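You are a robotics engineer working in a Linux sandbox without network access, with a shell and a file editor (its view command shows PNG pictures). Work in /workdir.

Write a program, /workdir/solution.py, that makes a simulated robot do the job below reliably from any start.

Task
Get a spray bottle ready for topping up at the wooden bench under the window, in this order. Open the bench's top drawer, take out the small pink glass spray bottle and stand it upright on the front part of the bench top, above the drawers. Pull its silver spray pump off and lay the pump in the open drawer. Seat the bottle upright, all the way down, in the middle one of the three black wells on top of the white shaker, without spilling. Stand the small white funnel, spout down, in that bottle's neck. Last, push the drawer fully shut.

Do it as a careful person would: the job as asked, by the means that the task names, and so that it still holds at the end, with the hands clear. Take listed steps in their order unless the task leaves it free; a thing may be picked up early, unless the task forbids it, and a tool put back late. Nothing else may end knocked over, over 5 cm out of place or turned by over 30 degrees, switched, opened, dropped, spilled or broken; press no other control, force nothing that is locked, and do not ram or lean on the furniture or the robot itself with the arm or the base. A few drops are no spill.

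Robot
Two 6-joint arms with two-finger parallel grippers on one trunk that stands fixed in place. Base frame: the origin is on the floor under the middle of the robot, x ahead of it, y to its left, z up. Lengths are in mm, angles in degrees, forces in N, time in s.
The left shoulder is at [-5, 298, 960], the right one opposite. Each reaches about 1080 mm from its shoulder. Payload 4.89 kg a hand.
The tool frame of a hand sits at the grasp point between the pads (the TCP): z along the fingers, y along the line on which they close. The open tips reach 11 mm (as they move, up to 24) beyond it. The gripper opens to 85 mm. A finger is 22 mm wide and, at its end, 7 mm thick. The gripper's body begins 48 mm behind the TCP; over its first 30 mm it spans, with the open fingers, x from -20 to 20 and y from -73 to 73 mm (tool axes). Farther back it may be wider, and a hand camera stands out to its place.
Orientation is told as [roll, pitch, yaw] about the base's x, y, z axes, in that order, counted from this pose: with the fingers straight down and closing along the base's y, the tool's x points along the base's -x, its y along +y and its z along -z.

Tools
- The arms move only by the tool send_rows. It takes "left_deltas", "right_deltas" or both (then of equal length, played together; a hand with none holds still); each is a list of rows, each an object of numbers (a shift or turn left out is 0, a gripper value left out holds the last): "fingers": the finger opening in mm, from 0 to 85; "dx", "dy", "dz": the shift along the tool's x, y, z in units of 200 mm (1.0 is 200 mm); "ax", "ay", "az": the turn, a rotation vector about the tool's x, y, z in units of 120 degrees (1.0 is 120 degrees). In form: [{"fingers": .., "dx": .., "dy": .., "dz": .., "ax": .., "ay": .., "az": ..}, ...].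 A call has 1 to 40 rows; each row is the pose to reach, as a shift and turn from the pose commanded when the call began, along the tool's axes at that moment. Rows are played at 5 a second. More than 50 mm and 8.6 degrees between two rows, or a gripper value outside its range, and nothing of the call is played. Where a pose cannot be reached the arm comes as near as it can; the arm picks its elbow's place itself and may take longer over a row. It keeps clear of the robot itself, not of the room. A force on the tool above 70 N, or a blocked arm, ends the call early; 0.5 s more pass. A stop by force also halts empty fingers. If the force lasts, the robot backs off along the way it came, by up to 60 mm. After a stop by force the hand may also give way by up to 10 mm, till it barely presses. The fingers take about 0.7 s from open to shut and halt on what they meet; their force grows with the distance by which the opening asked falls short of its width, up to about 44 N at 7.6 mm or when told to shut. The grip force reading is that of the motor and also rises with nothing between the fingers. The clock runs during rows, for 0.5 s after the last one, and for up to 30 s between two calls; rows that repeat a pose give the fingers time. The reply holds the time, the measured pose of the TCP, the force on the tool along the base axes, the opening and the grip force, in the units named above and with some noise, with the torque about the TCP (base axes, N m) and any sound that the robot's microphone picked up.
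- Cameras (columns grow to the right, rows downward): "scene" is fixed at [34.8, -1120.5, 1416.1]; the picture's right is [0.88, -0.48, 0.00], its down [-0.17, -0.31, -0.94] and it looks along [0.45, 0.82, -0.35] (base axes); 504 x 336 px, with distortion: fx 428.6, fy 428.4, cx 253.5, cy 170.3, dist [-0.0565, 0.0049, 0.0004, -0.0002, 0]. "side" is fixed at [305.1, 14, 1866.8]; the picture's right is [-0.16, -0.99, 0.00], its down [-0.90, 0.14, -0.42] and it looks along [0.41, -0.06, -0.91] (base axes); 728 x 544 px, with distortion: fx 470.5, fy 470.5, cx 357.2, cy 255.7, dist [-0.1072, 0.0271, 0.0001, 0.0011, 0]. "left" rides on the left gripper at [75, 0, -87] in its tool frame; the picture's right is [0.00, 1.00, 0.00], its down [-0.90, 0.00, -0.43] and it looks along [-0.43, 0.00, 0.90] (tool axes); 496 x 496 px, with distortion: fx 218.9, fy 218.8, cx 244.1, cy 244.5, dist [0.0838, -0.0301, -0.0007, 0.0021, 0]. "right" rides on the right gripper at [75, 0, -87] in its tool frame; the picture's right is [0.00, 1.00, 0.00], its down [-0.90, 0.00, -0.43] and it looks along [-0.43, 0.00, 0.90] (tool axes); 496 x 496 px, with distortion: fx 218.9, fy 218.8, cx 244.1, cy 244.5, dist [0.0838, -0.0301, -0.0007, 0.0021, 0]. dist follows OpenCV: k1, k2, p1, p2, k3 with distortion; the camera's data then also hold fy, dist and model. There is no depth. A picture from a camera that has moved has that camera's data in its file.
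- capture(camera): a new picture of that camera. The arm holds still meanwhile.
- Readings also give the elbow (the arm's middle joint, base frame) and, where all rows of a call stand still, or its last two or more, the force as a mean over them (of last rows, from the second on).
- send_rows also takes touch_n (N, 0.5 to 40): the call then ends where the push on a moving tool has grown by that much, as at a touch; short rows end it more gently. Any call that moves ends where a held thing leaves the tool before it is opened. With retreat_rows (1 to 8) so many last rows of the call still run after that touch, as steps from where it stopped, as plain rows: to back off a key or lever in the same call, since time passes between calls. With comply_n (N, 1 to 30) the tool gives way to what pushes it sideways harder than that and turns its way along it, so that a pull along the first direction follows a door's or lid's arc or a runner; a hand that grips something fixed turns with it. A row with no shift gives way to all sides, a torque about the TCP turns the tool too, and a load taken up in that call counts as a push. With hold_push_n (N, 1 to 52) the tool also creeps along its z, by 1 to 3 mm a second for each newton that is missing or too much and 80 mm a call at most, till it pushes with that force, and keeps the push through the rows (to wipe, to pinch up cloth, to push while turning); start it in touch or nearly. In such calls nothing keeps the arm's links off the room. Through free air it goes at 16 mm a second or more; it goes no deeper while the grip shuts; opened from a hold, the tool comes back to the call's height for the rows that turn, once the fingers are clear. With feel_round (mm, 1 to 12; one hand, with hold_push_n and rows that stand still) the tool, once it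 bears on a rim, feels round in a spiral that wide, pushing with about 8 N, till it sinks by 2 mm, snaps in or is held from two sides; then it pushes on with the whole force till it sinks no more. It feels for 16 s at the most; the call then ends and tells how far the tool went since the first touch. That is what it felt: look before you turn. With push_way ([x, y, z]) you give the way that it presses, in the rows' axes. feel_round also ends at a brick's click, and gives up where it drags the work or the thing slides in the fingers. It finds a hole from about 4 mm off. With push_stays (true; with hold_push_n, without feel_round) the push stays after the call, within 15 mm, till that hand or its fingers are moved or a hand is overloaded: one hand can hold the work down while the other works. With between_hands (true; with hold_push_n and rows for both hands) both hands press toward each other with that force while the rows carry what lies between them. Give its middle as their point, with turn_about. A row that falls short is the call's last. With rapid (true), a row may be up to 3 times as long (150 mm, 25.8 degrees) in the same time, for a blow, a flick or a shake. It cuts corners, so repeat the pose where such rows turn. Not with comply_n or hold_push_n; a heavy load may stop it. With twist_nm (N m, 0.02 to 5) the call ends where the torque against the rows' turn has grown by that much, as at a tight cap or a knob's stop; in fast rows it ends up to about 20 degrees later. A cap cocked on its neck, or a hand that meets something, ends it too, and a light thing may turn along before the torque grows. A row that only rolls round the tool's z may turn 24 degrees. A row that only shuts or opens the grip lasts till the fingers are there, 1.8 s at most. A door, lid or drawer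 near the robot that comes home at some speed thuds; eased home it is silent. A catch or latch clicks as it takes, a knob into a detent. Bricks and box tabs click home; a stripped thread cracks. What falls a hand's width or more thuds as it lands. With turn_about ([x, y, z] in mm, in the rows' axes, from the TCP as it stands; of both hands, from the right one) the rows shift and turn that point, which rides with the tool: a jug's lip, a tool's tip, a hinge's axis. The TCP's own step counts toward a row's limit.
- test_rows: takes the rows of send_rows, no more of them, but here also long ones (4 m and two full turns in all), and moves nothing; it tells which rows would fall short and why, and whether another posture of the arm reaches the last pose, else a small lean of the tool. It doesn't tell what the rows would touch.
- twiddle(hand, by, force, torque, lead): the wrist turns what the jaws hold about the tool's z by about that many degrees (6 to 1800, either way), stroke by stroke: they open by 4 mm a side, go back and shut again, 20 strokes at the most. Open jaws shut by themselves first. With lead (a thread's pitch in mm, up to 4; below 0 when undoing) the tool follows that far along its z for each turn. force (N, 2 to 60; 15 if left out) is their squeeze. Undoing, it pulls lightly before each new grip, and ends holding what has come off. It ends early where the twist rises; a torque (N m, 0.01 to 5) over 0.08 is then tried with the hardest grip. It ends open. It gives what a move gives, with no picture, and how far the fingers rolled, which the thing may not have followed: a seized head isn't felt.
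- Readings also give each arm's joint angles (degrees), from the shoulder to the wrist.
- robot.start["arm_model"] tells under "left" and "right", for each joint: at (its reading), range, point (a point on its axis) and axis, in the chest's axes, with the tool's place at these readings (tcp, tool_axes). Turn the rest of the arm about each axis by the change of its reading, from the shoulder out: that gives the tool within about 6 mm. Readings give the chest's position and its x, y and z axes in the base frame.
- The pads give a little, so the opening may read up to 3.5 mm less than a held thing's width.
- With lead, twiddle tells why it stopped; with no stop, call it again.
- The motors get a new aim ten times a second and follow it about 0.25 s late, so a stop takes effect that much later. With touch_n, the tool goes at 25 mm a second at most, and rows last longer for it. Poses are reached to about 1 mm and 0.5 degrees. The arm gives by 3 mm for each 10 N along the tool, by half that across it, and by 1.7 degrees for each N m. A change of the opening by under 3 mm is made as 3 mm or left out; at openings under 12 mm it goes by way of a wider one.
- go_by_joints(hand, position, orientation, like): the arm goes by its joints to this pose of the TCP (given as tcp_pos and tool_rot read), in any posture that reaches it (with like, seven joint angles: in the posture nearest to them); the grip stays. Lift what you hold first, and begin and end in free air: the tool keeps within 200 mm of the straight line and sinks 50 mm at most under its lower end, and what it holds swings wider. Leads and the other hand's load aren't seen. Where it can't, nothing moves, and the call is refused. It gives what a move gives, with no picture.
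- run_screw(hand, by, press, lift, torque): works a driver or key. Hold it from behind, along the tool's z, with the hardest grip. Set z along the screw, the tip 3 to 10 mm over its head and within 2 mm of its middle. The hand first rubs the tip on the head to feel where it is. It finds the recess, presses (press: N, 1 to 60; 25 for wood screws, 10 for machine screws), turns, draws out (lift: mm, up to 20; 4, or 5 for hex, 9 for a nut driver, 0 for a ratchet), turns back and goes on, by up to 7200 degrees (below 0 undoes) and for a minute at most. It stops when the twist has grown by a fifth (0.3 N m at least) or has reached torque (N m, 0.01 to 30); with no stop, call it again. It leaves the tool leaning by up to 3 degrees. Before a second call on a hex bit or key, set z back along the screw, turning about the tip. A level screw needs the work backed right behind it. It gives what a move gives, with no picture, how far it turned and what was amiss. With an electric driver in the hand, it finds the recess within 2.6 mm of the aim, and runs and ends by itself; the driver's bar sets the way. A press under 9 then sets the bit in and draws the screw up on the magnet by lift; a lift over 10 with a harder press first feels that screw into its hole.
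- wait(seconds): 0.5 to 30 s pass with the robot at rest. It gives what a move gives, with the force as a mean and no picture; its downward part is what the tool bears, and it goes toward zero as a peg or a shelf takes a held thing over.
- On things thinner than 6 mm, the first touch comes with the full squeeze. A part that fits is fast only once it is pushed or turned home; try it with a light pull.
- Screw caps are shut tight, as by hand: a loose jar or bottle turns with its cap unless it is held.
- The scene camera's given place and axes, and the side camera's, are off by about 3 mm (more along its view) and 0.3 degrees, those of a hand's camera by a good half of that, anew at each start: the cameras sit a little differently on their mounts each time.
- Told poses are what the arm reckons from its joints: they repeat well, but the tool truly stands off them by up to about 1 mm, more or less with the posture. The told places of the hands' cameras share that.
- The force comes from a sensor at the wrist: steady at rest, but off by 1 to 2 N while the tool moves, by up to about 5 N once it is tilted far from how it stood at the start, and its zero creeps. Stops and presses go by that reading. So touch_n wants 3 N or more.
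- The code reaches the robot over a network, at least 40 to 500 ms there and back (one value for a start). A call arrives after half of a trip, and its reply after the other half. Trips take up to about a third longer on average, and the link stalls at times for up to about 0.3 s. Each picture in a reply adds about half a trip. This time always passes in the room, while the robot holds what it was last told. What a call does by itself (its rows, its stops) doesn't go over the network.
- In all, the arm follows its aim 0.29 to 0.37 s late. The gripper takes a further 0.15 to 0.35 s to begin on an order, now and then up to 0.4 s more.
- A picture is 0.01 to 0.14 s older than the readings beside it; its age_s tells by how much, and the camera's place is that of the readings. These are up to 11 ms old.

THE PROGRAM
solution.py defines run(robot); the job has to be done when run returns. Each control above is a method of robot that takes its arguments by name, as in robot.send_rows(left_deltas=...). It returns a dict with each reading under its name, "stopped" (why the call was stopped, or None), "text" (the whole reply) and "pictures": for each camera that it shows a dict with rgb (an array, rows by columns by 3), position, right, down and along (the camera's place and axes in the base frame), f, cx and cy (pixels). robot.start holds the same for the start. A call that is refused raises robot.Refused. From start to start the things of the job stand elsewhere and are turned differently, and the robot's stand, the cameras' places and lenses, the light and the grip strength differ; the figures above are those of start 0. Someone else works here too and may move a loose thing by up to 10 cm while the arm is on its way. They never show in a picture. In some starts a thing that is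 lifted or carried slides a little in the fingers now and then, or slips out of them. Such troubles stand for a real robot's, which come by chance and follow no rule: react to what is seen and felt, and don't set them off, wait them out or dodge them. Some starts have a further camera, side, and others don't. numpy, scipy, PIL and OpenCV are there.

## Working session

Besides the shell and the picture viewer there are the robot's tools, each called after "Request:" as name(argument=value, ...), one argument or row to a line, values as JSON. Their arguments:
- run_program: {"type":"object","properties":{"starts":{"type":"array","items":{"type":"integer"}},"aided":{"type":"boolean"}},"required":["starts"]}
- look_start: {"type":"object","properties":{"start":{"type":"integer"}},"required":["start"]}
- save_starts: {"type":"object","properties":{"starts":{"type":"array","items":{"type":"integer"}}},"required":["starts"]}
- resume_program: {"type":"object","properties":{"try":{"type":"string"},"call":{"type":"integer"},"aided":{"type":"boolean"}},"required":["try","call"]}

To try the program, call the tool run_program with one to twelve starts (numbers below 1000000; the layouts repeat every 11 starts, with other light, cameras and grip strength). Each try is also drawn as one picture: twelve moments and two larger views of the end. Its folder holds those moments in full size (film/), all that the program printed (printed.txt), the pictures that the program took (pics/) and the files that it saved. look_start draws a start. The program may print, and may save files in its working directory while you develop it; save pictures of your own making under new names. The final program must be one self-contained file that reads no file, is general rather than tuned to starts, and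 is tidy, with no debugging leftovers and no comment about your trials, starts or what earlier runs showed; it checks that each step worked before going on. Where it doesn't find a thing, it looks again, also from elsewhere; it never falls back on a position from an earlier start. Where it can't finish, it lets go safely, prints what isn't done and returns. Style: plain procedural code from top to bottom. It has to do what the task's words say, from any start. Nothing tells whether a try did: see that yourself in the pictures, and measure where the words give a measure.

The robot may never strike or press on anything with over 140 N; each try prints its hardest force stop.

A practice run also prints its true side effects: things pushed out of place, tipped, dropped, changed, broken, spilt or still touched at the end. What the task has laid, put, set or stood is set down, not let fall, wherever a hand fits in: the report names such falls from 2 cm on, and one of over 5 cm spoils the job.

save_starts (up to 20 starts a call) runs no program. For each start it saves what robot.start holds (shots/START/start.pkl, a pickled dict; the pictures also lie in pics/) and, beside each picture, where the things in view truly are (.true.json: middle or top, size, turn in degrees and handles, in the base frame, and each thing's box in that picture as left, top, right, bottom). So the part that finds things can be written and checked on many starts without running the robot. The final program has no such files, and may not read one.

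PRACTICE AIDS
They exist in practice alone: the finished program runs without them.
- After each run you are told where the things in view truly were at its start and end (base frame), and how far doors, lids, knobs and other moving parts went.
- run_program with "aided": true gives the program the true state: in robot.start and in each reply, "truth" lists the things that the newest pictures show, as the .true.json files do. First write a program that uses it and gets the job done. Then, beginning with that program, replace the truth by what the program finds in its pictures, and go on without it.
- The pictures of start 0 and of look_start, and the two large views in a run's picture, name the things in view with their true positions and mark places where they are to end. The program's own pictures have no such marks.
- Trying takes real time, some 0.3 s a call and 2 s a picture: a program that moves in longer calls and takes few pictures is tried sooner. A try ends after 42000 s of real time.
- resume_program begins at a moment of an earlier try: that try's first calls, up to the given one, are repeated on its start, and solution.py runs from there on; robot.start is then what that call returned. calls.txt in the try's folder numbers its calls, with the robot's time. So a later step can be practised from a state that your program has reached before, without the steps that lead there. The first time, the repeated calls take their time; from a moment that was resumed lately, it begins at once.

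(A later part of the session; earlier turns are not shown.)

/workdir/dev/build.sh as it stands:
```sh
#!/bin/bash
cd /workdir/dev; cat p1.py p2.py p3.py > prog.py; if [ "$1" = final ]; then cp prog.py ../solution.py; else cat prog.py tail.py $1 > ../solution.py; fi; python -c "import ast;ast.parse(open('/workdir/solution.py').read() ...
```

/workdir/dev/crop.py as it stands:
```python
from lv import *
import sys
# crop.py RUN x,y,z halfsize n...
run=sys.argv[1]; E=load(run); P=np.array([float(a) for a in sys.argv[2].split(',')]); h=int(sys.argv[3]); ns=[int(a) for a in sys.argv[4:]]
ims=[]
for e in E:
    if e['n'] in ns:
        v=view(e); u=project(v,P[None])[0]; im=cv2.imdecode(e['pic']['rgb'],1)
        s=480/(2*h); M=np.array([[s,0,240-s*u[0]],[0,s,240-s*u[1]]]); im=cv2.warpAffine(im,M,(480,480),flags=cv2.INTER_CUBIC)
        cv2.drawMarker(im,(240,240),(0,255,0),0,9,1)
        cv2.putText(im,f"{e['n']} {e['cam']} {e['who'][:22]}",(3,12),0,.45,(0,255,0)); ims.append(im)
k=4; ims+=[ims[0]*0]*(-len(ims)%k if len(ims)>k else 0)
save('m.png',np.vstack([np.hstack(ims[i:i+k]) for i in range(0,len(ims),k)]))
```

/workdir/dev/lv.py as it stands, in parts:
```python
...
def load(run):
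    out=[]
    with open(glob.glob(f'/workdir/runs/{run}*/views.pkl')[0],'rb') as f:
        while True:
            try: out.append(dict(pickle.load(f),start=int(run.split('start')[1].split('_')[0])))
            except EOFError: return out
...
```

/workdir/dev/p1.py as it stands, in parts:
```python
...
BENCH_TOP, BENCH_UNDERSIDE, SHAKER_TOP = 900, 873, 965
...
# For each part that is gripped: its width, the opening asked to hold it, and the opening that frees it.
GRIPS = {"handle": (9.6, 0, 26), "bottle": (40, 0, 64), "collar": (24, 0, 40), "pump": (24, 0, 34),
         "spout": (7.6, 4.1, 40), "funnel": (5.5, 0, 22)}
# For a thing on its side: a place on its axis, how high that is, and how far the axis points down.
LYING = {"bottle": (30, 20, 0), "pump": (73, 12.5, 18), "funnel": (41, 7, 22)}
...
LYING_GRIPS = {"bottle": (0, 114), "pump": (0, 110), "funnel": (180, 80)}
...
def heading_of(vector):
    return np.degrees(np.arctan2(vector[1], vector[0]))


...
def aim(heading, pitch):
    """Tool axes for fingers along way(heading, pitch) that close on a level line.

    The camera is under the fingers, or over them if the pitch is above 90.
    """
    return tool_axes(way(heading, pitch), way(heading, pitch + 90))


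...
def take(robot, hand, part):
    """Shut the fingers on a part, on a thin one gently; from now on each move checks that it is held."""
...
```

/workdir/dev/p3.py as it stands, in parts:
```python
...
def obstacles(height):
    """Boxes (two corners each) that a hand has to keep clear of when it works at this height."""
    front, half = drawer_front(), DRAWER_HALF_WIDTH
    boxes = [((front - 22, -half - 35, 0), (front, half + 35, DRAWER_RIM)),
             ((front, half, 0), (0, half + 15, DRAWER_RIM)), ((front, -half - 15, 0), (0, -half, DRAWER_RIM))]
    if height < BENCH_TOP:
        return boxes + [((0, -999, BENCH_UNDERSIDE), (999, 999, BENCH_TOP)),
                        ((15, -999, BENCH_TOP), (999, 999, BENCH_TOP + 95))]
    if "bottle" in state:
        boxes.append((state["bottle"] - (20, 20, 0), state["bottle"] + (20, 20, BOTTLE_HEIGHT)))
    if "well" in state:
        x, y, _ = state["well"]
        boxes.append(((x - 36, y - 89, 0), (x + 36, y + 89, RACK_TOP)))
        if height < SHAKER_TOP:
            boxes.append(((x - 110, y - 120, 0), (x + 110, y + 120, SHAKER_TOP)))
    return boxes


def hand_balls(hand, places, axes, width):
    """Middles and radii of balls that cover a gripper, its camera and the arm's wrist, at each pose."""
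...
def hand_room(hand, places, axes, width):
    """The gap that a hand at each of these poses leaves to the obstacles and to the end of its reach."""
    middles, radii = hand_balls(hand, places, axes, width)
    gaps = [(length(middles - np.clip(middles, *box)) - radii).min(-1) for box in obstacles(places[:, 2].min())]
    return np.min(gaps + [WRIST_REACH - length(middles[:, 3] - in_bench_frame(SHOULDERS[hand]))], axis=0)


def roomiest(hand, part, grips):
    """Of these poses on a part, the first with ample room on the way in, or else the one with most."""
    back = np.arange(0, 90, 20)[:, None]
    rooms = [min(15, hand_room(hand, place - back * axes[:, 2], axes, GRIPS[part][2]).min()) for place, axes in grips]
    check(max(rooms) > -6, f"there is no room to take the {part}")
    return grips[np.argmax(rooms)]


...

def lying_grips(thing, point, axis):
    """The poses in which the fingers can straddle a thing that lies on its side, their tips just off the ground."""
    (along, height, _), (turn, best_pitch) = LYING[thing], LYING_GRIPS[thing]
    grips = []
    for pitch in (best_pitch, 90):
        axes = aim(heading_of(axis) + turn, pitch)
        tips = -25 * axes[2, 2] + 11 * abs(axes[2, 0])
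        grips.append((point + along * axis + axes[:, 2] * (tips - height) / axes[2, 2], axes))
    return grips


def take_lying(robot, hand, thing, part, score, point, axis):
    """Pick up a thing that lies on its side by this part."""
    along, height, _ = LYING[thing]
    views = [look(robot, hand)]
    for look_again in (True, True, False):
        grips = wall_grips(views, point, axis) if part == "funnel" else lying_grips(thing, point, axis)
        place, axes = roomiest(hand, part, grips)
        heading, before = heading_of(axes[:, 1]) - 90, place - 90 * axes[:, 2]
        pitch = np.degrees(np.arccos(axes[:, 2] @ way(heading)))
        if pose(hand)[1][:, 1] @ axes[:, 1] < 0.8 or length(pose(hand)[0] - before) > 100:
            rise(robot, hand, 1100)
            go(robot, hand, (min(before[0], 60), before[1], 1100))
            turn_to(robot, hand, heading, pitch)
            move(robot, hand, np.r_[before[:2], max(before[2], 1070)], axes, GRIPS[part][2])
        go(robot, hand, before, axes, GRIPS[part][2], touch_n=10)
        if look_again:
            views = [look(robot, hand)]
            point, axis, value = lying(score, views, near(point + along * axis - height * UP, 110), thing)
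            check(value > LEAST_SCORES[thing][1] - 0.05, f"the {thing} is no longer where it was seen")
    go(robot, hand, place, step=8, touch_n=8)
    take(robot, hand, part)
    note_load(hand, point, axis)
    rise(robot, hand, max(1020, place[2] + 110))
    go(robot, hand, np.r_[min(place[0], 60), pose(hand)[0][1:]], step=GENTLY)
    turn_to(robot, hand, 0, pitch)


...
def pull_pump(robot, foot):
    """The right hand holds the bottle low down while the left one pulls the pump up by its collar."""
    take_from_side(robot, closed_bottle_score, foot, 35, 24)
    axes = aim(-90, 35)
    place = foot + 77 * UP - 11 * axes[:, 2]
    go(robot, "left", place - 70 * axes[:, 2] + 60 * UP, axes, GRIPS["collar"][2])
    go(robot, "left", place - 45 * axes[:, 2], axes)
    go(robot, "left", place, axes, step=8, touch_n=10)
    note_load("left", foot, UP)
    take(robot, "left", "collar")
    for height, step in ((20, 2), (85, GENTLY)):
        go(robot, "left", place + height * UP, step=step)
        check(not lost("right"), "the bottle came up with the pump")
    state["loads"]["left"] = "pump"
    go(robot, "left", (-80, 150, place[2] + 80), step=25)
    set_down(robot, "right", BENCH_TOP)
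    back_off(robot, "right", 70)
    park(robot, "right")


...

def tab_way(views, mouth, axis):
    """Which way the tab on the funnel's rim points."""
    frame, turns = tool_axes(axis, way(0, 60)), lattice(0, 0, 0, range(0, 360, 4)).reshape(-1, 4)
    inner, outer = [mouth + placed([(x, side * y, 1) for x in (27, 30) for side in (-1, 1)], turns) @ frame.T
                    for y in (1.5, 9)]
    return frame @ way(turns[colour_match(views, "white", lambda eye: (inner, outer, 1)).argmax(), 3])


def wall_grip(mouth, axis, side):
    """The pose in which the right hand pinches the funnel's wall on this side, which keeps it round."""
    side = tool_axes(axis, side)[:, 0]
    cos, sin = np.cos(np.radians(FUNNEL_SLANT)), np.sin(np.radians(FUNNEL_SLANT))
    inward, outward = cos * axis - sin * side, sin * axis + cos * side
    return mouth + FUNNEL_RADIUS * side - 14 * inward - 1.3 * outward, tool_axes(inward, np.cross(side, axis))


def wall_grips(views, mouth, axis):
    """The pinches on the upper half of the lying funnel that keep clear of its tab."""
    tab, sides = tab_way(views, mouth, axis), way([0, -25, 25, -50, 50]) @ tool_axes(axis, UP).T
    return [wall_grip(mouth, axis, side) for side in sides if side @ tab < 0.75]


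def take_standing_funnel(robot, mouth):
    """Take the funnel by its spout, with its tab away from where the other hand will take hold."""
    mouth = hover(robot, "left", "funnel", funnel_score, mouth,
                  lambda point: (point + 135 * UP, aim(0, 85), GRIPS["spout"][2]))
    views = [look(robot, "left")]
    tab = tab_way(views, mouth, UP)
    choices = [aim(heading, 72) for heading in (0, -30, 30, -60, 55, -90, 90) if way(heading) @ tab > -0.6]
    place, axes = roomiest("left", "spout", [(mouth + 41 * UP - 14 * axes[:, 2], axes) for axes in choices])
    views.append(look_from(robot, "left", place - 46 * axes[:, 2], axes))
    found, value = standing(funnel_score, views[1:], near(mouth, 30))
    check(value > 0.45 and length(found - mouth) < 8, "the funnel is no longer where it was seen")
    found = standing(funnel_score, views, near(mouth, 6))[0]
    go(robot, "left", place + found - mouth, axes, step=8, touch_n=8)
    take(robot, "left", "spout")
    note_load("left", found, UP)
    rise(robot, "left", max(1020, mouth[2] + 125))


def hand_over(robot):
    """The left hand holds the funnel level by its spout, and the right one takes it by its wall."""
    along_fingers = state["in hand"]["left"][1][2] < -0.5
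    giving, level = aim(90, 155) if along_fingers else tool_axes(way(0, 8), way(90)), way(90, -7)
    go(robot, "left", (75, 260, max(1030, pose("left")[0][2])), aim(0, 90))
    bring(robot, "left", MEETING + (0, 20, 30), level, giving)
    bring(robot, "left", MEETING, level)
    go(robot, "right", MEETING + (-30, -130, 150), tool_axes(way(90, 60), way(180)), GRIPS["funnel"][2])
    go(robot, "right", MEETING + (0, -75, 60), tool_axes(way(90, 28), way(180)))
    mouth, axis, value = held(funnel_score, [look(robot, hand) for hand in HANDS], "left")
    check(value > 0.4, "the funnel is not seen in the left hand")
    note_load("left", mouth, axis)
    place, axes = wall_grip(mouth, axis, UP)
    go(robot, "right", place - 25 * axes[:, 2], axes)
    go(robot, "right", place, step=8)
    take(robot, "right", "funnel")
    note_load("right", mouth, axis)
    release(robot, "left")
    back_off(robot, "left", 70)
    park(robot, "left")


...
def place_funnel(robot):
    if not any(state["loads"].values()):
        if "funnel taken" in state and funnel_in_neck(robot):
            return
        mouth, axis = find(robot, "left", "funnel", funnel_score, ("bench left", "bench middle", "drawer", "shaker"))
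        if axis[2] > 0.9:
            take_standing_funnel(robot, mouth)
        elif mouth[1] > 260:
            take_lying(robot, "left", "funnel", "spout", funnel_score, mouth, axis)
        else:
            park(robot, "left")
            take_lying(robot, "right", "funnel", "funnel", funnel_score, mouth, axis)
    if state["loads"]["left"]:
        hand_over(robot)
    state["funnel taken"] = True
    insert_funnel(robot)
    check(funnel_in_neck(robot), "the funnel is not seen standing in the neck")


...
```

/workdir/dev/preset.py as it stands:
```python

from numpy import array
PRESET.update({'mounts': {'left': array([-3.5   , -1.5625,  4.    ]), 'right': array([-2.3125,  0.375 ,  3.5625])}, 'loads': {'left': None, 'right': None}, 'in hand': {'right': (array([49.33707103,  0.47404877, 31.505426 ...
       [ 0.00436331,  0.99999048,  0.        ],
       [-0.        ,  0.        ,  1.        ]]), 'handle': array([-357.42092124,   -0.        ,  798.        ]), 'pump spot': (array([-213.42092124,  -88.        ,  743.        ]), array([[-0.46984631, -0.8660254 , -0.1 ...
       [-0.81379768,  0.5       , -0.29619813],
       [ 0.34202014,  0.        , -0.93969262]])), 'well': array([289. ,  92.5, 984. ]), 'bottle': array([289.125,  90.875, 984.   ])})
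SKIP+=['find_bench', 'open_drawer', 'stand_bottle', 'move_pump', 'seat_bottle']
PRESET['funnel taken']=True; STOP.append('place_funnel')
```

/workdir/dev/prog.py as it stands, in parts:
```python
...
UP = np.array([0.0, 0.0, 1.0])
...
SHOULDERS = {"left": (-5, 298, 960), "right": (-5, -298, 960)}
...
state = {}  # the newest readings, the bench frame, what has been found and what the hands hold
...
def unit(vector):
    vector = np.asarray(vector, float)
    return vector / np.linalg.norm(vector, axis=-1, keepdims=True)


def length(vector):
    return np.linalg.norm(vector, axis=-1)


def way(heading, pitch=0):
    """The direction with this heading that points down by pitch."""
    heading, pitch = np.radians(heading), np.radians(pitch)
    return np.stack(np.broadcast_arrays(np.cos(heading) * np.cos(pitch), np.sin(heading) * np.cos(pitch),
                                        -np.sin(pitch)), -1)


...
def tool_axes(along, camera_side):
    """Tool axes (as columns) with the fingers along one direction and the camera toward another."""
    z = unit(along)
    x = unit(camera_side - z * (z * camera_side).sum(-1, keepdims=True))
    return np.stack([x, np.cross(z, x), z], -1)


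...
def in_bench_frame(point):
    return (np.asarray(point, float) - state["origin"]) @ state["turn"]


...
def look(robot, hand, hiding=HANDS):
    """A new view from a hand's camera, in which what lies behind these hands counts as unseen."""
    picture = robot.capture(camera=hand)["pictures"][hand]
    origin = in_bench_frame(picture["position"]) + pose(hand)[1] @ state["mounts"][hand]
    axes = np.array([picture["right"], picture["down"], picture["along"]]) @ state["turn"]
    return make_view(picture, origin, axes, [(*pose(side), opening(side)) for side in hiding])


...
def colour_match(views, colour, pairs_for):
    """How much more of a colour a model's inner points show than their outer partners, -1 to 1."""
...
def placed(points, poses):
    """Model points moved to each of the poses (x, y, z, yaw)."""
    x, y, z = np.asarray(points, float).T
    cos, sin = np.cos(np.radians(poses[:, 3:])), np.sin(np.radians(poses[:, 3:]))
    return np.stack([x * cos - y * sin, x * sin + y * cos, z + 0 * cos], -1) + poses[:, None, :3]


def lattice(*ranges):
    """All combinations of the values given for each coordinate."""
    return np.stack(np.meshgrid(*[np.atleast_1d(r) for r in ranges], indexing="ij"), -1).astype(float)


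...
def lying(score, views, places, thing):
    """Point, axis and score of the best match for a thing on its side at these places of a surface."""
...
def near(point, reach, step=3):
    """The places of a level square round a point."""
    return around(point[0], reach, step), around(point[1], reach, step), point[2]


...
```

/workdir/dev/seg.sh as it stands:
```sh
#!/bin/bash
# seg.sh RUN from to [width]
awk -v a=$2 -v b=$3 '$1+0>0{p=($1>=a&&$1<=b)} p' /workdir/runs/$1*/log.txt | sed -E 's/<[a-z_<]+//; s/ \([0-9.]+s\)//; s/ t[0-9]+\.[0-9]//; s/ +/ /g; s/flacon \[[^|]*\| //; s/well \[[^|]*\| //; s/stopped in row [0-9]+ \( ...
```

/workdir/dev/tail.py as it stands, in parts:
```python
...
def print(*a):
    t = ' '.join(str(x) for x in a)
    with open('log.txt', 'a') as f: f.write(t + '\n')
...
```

Request:
resume_program(
  try="023_start15",
  call=151,
  aided=true,
)

```text
start 15: the program ran to its end; ended at 1189 s after 168 calls; force stops 0; side effects: none; picture: runs/030_start15/film.png
truly, at the start (base frame, mm): top closure drawer middle [893.0, -250.0, 756.0], slid to 0.0 (shut 0.0, open 354.0); bottling bench front top [760.0, -120.0, 900.0], turned -90.0 degrees; shaker middle well top [970.0, -160.0, 984.0], turned -90.0 degrees; funnel middle [739.0, 140.0, 926.0], turned -98.0 degrees; spray flacon middle [740.0, -370.0, 937.0], turned 180.0 degrees
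truly, at the end (base frame, mm): top closure drawer middle [557.0, -250.0, 756.0], slid to 336.7 (shut 0.0, open 354.0); spray flacon middle [969.0, -162.0, 1021.0], turned -170.0 degrees; bottling bench front top [760.0, -120.0, 900.0], turned -90.0 degrees; top closure drawer inside top [540.0, -250.0, 717.0], turned -90.0 degrees; shaker middle well top [970.0, -160.0, 984.0], turned -90.0 degrees; funnel middle [831.0, -237.0, 911.0], turned -32.0 degrees; spray flacon middle [740.0, 300.0, 937.0], turned 180.0 degrees; spray pump middle [719.0, 437.0, 919.0], turned -90.0 degrees
truly, parts that move: top closure drawer slides from 0 (shut) to 354 (open) mm: 0 at the start, 0 to 336.7 on the way, 336.7 at the end; shaker speed dial turns from 0 (shut) to 180 (open) degrees: 0 at the start, 0 to 0 on the way, 0 at the end; shaker tray slides from 0 (shut) to 12 (open) mm: 0 at the start, 0 to 0 on the way, 0 at the end; middle closure drawer slides from 0 (shut) to 354 (open) mm: 0 at the start, 0 to 0 on the way, 0 at the end; laser engraver door turns from 0 (shut) to 110 (open) degrees: 0 at the start, 0 to 0 on the way, 0 at the end; piston filler dose dial turns from 0 (shut) to 180 (open) degrees: 90 at the start, 90 to 90 on the way, 90 at the end; piston filler lever turns from 0 (shut) to 65 (open) degrees: -0 at the start, -0 to -0 on the way, -0 at the end; air rinser valve plate slides from 0 (shut) to 5 (open) mm: -0 at the start, -0 to -0 on the way, -0 at the end
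25 While trying to stand the funnel in the bottle: there is no room to take the funnel.
53 While trying to stand the funnel in the bottle: there is no room to take the funnel.
81 While trying to stand the funnel in the bottle: there is no room to take the funnel.
109 While trying to stand the funnel in the bottle: there is no room to take the funnel.
137 While trying to stand the funnel in the bottle: there is no room to take the funnel.
165 While trying to stand the funnel in the bottle: there is no room to take the funnel.
168 Not done: stand the funnel in the bottle; shut the drawer.
```

```bash
cd /workdir/dev; ./seg.sh 030_start15 1 28 160 | grep -vE "survey l|PIC left"; python - <<'E'
from lv import *
st=pickle.load(open('../runs/023_start15/state_seat_bottle.pkl','rb')); state.update(st)
p,a=np.array([143,-8.8,922.4]),unit([.267,.888,-.375])
sides=way([0,-25,25,-50,50,-75,75])@tool_axes(a,UP).T
back=np.arange(0,90,20)[:,None]
for sd in sides:
    pl,ax=wall_grip(p,a,sd); m,r=hand_balls('right',pl[None],ax,22)
    g=np.array([length(m-np.clip(m,*b))-r for b in obstacles(930)])[:,0]
    print(sd,pl,ax[:,2],hand_room('right',pl-back*ax[:,2],ax,22),np.unravel_index(g.argmin(),g.shape),length(m[0,3]-in_bench_frame(SHOULDERS['right'])))
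for pl,ax in lying_grips('funnel',p,a): print(pl,ax[:,2],hand_room('left',pl-back*ax[:,2],ax,40),hand_room('right',pl-back*ax[:,2],ax,40))
E
python crop.py 030_start15 150,13,915 70 2 4 19 21
```

```text
1 well_views r [ 242.5 63.3 1149.6] F[-2.6 0.2 1.2] w70.0/0.2
2 well_views PIC right funnel [151.9 16. 911. ] y-32.0 t113
3 well_views r [ 237.3 110.7 1148.4] F[-1.7 0. 0.5] w70.0/0.0
4 well_views PIC right funnel [151.9 16. 911. ] y-32.0 t113
5 park r [ 80. 110.9 1149.1] F[-1.2 0.8 0.4] w70.0/0.0
6 park r [-280.2 -304.2 1250.5] F[-1.4 -0.7 0.1] w85.1/0.1
 = best_fit funnel_in_neck [-4.8 6.6 -2.6 6.1 8.1] score 0.29
 = best_fit standing [168.4 474.2 900. ] score 0.32
 = lying find [ 61. 550.3 922.4] axis [-0.089, -0.923, -0.375] score 0.39
 = best_fit standing [162. -1.5 900. ] score 0.37
 = lying find [143.9 -8.3 922.4] axis [0.256, 0.891, -0.375] score 0.71
19 park l [-275.6 535.7 1200.1] F[-0.4 -0.4 -0.1] w85.1/0.0
20 take_lying PIC right funnel [151.9 16. 911. ] y-32.0 t113
 = tab_way wall_grips [ 0.4 -0.5 -0.8]
21 take_lying r [ 58. -52.6 1098.3] F[-1. -0.5 -0.1] w85.1/0.1
22 turn_to r [ 57.9 -52.8 1098.4] F[-1.4 -0.2 0.8] w85.1/0.0
23 take_lying r [ 130.7 -54.5 1070. ] F[-1.5 -1.1 1.3] w22.4/0.1
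24 take_lying r [ 130.7 -53.6 1031.7] F[-1.5 -0.4 0.3] w22.4/0.0
25 take_lying PIC right funnel [151.9 16. 911. ] y-32.0 t113
 = lying take_lying [141.6 -3.7 922.4] axis [0.263, 0.889, -0.375] score 0.73
 = tab_way wall_grips [-0.4 0.5 0.8]
While trying to stand the funnel in the bottle: there is no room to take the funnel.
26 recover r [ 121.6 -84.2 1087.4] F[-1.6 -0.9 1. ] w22.4/0.1
27 park r [ 80.2 -84.5 1087.8] F[-1.2 -0.9 0.7] w22.4/0.1
28 park r [-279.9 -304.3 1250.3] F[-0.6 -0.2 0.7] w85.1/0.1
[0.11 0.36 0.93] [143.08  -8.52 955.37] [ 0.15  0.51 -0.85] [16.79 21.02 31.12 44.07 51.42] (np.int64(5), np.int64(11)) 820.497089063881
[-0.31  0.45  0.84] [130.36  -5.82 952.71] [ 0.4   0.46 -0.8 ] [30.01 37.94 46.56 59.02 74.29] (np.int64(5), np.int64(7)) 746.0858855651669
[0.5  0.2  0.84] [155.19 -13.28 952.71] [-0.08  0.6  -0.8 ] [ -1.28  -7.94 -14.99 -22.43 -30.24] (np.int64(5), np.int64(12)) 886.2846270657624
[-0.66  0.45  0.6 ] [119.4   -5.69 945.21] [ 0.61  0.45 -0.65] [34.67 46.79 59.24 73.1  88.96] (np.int64(5), np.int64(7)) 676.4836415835032
[0.8  0.01 0.6 ] [164.41 -19.22 945.21] [-0.26  0.71 -0.65] [-49.05 -58.51 -68.29 -78.39 -88.8 ] (np.int64(5), np.int64(12)) 934.054921077143
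[-0.9   0.37  0.24] [112.25  -8.15 934.29] [ 0.74  0.5  -0.44] [37.7  48.59 50.09 53.32 58.15] (np.int64(5), np.int64(7)) 628.2730828624385
[ 0.95 -0.19  0.24] [169.01 -25.22 934.29] [-0.34  0.83 -0.44] [ -73.02  -83.83  -94.93 -106.32 -117.97] (np.int64(5), np.int64(11)) 958.0163544408559
[154.94  30.9  926.56] [-0.05 -0.17 -0.98] [-113.06 -116.54 -120.4  -124.64 -129.26] [-17.   -14.   -14.   -17.55 -24.9 ]
[153.94  27.6  925.03] [-0. -0. -1.] [-124.43 -128.72 -133.39 -138.42 -143.82] [-17.   -14.   -12.89  -1.92  -3.71]
```

View /workdir/dev/m.png

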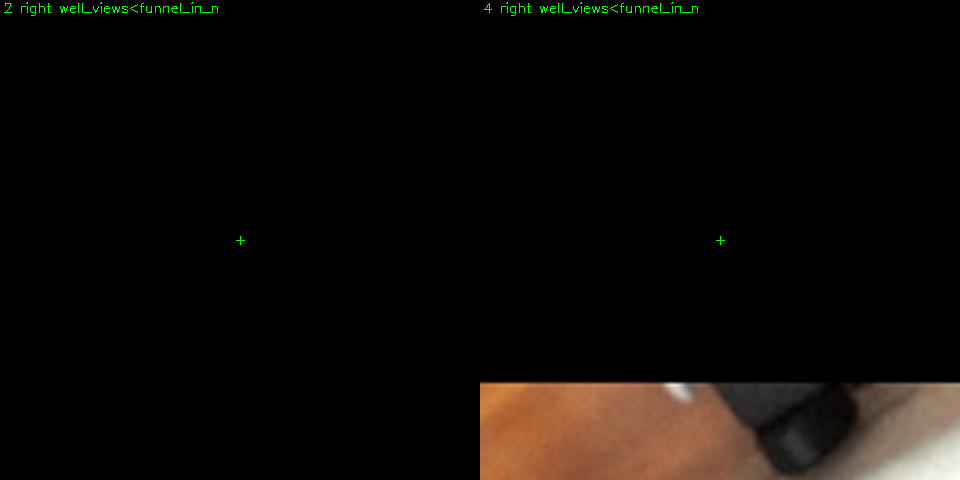

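```bash
cd /workdir/dev; python crop.py 030_start15 150,13,915 60 14 16 18 25
```

```text
(no output)
```

View /workdir/dev/m.png

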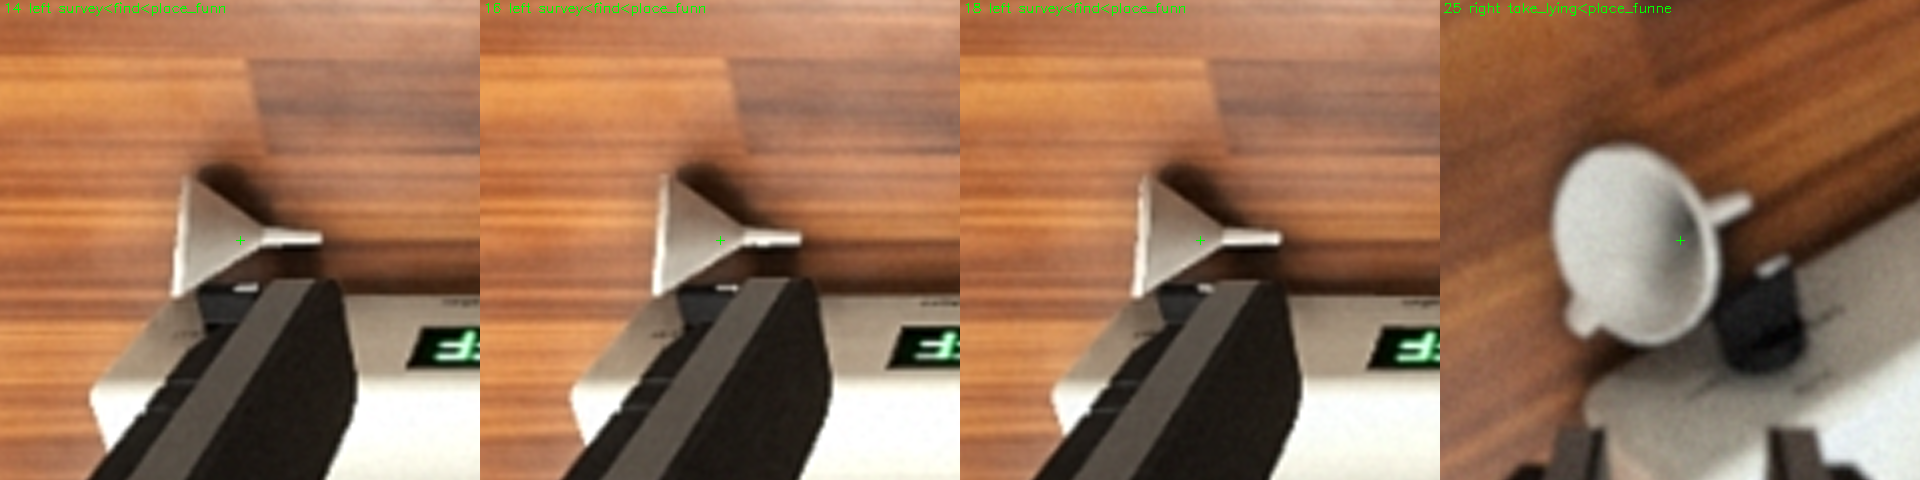

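```bash
cd /workdir/dev; python - <<'E'
def sub(s,a,b):
    assert s.count(a)==1,(s.count(a),a); return s.replace(a,b)
s=open('p3.py').read()
a=s.index('def tab_way'); b=s.index('def wall_grip(')
s=s[:a]+'''def tab_way(views, mouth):
    """Which way the tab on the rim of the standing funnel points."""
    poses = lattice(*mouth, range(0, 360, 4)).reshape(-1, 4)
    inner, outer = [placed([(x, side * y, 1) for x in (27, 30) for side in (-1, 1)], poses) for y in (1.5, 9)]
    return way(poses[colour_match(views, "white", lambda eye: (inner, outer, 1)).argmax(), 3])


'''+s[b:]
a=s.index('def wall_grips'); b=s.index('def take_standing_funnel')
s=s[:a]+s[b:]
s=sub(s,"tab_way(views, mouth, UP)","tab_way(views, mouth)")
a=s.index('def lying_grips'); b=s.index('        heading, before =')
s=s[:a]+'''def lying_grips(thing, part, point, axis):
    """The poses, best first, in which a hand can take this part of a thing that lies on its side."""
    if part == "wall":
        return [wall_grip(point, axis, side) for side in way([0, -25, 25, -45, 45]) @ tool_axes(axis, UP).T]
    (along, height, _), (turn, best_pitch) = LYING[thing], LYING_GRIPS[thing]
    grips = []
    for pitch in (best_pitch, 90):
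        axes = aim(heading_of(axis) + turn, pitch)
        tips = -25 * axes[2, 2] + 11 * abs(axes[2, 0])
        grips.append((point + along * axis + axes[:, 2] * (tips - height) / axes[2, 2], axes))
    return grips


def take_lying(robot, hand, thing, part, score, point, axis):
    """Pick up a thing that lies on its side by this part."""
    along, height, _ = LYING[thing]
    for look_again in (True, True, False):
        place, axes = roomiest(hand, part, lying_grips(thing, part, point, axis))
'''+s[b:]
s=sub(s,'''            views = [look(robot, hand)]
            point, axis, value = lying(score, views, near(point + along * axis - height * UP, 110), thing)
''','''            places = near(point + along * axis - height * UP, 110)
            point, axis, value = lying(score, [look(robot, hand)], places, thing)
''')
s=sub(s,'take_lying(robot, "right", "funnel", "funnel",','take_lying(robot, "right", "funnel", "wall",')
s=sub(s,'GRIPS["funnel"][2]','GRIPS["wall"][2]')
s=sub(s,'take(robot, "right", "funnel")','take(robot, "right", "wall")')
s=s.replace('"wall"','"funnel\'s wall"').replace('"spout"','"funnel\'s spout"').replace('"collar"','"pump\'s collar"')
s=sub(s,'''            boxes.append(((x - 110, y - 120, 0), (x + 110, y + 120, SHAKER_TOP)))
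''','''            boxes.append(((x - 110, y - 120, 0), (x + 110, y + 120, SHAKER_TOP)))
            boxes.append(((x - 129, y - 88, 0), (x, y - 62, SHAKER_TOP - 14)))  # the shaker's speed dial
''')
open('p3.py','w').write(s)
s=open('p1.py').read()
s=sub(s,'''GRIPS = {"handle": (9.6, 0, 26), "bottle": (40, 0, 64), "collar": (24, 0, 40), "pump": (24, 0, 34),
         "spout": (7.6, 4.1, 40), "funnel": (5.5, 0, 22)}''','''GRIPS = {"handle": (9.6, 0, 26), "bottle": (40, 0, 64), "pump's collar": (24, 0, 40), "pump": (24, 0, 34),
         "funnel's spout": (7.6, 4.1, 40), "funnel's wall": (5.5, 0, 22)}''')
open('p1.py','w').write(s)
E
grep -n "wall\"\|spout\"\|collar\"" p3.py | cut -c1-150; ./build.sh preset.py
```

```text
106:    if part == "funnel's wall":
422:    go(robot, "left", place - 70 * axes[:, 2] + 60 * UP, axes, GRIPS["pump's collar"][2])
426:    take(robot, "left", "pump's collar")
487:                  lambda point: (point + 135 * UP, aim(0, 85), GRIPS["funnel's spout"][2]))
491:    place, axes = roomiest("left", "funnel's spout", [(mouth + 41 * UP - 14 * axes[:, 2], axes) for axes in choices])
497:    take(robot, "left", "funnel's spout")
509:    go(robot, "right", MEETING + (-30, -130, 150), tool_axes(way(90, 60), way(180)), GRIPS["funnel's wall"][2])
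517:    take(robot, "right", "funnel's wall")
603:            take_lying(robot, "left", "funnel", "funnel's spout", funnel_score, mouth, axis)
606:            take_lying(robot, "right", "funnel", "funnel's wall", funnel_score, mouth, axis)
629:        elif loads[hand] in ("bottle", "pump's collar"):
```

Request:
resume_program(
  try="023_start15",
  call=151,
  aided=true,
)

```text
start 15: the program ran to its end; ended at 674 s after 61 calls; force stops 0; side effects: none; picture: runs/031_start15/film.png
truly, at the start (base frame, mm): top closure drawer middle [893.0, -250.0, 756.0], slid to 0.0 (shut 0.0, open 354.0); bottling bench front top [760.0, -120.0, 900.0], turned -90.0 degrees; shaker middle well top [970.0, -160.0, 984.0], turned -90.0 degrees; funnel middle [739.0, 140.0, 926.0], turned -98.0 degrees; spray flacon middle [740.0, -370.0, 937.0], turned 180.0 degrees
truly, at the end (base frame, mm): top closure drawer middle [557.0, -250.0, 756.0], slid to 336.7 (shut 0.0, open 354.0); spray flacon middle [969.0, -162.0, 1021.0], turned -170.0 degrees; bottling bench front top [760.0, -120.0, 900.0], turned -90.0 degrees; top closure drawer inside top [540.0, -250.0, 717.0], turned -90.0 degrees; shaker middle well top [970.0, -160.0, 984.0], turned -90.0 degrees; funnel middle [972.0, -159.0, 1062.0], turned 32.0 degrees; spray flacon middle [740.0, 300.0, 937.0], turned 180.0 degrees; spray pump middle [719.0, 437.0, 919.0], turned -90.0 degrees
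truly, parts that move: top closure drawer slides from 0 (shut) to 354 (open) mm: 0 at the start, 0 to 336.7 on the way, 336.7 at the end; shaker tray slides from 0 (shut) to 12 (open) mm: 0 at the start, 0 to 0 on the way, 0 at the end; shaker speed dial turns from 0 (shut) to 180 (open) degrees: 0 at the start, 0 to 0.1 on the way, 0.1 at the end; piston filler dose dial turns from 0 (shut) to 180 (open) degrees: 90 at the start, 90 to 90 on the way, 90 at the end; piston filler lever turns from 0 (shut) to 65 (open) degrees: -0 at the start, -0 to -0 on the way, -0 at the end; air rinser valve plate slides from 0 (shut) to 5 (open) mm: -0 at the start, -0 to -0 on the way, -0 at the end; laser engraver door turns from 0 (shut) to 110 (open) degrees: 0 at the start, 0 to 0 on the way, 0 at the end
61 The bottle is ready for topping up.
```

```bash
cd /workdir/dev; ./seg.sh 031_start15 19 61 150 | grep -vE "survey l|PIC left|camera_error|park|watch"
```

```text
20 take_lying r [ 59.5 -47.5 1100.4] F[-1.4 -0.7 0.3] w85.1/0.1
21 turn_to r [ 59.3 -47.6 1100.7] F[-1.9 0.4 1.4] w85.1/0.1
22 take_lying r [ 73.6 -48.7 1069.5] F[-2.1 -0.2 1.5] w22.4/0.0
23 take_lying r [ 73.9 -48.6 1008.9] F[-2. 0.3 2.3] w22.4/0.1
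24 take_lying PIC right funnel [151.9 16. 911. ] y-32.0 t113
 = lying take_lying [141.9 -3.2 922.4] axis [0.294, 0.879, -0.375] score 0.69
25 take_lying r [ 67.6 -38. 1009.1] F[-2. -0.5 1.5] w22.4/0.1
26 take_lying PIC right funnel [151.9 16. 911. ] y-32.0 t113
 = lying take_lying [142.1 -3.3 922.4] axis [0.294, 0.879, -0.375] score 0.75
27 take_lying r [ 68.4 -37.6 1009.2] F[-2.6 -0.1 1.3] w22.4/0.1
28 take_lying r [120.6 0.3 946.8] F[-2.4 -0.7 2.4] w22.4/0.1
29 take r [120.6 0.3 946.8] F[-2.4 -0.6 2.2] w13.5/0.0
30 take r [120.6 0.3 946.8] F[-2.5 -0.4 2.3] w5.3/27.5
31 rise r [ 120.4 0.7 1057.5] F[-2.1 0.4 1.6] w5.3/27.6
32 take_lying r [ 60. 0.3 1057.3] F[-1.2 -0.1 1.7] w5.3/27.5
33 turn_to r [ 59.9 -0.1 1056.9] F[-0.8 0.7 1.2] w5.3/27.6
34 rise r [ 59.8 -0.1 1117.1] F[-1.2 0.9 1.7] w5.3/27.1
35 insert_funnel r [ 111.9 78. 1147.2] F[-1.3 -0.1 1.3] w5.3/27.6
38 insert_funnel r [ 261.6 78. 1138.6] F[-1.9 -0.4 1.3] w5.3/27.8 other F[ 0.1 0.6 -2.7] w20.1/0.1
40 dip_spout PIC right funnel [ 294.3 92.4 1105. ] y32.0 t176
42 see_spout PIC right funnel [ 294.3 92.4 1105. ] y32.0 t176
 = held see_spout [ 289.4 89.2 1129.6] axis [0.052, 0.038, -0.998] score 0.58
43 dip_spout r [ 262.3 79.9 1137. ] F[-2.1 0.3 1.3] w5.3/27.5 other F[ 0.1 0.5 -2.8] w20.1/0.0
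45 see_spout PIC right funnel [ 293.3 93.4 1101. ] y32.0 t178
 = held see_spout [ 288.9 91. 1126.9] axis [0.014, -0.008, -1.0] score 0.56
46 dip_spout r [ 261.7 81. 1128.9] F[-1.7 0. 1.1] w5.3/27.4 other F[ 0.1 0.3 -2.7] w20.1/0.1
47 dip_spout r [ 262. 80.9 1114.3] F[-2. 0. 0.8] w5.3/27.9 other F[ 0. 0.4 -2.9] w20.1/0.1
49 see_spout PIC right funnel [ 293.3 93.4 1078. ] y32.0 t178
 = held see_spout [ 288.3 92.9 1104.3] axis [0.029, -0.041, -0.999] score 0.40
50 insert_funnel r [ 261.7 80.7 1098.7] F[-1.8 0.4 1.2] w5.3/27.2 other F[ 0.3 0.3 -2.7] w20.1/0.0
51 release r [ 261.7 80.7 1098.7] F[-2. 0.7 1. ] w22.1/0.0 other F[ 0. 0.5 -2.7] w20.1/0.1
52 back_off r [ 239.1 71. 1136.8] F[-1.5 0.3 0.7] w22.1/0.0 other F[ 0.1 0.5 -2.8] w20.1/0.1
56 well_views r [ 243.7 60.6 1149. ] F[-2.3 0.1 1.6] w70.0/0.1
57 well_views PIC right funnel [ 293.3 93.4 1062. ] y32.0 t178
58 well_views r [ 237.6 111.2 1148.9] F[-1.2 0.5 0.9] w70.0/0.1
59 well_views PIC right funnel [ 293.3 93.4 1062. ] y32.0 t178
 = best_fit funnel_in_neck [-0.5 0.5 -1. 2.1 -0.1] score 0.72
The bottle is ready for topping up.
```

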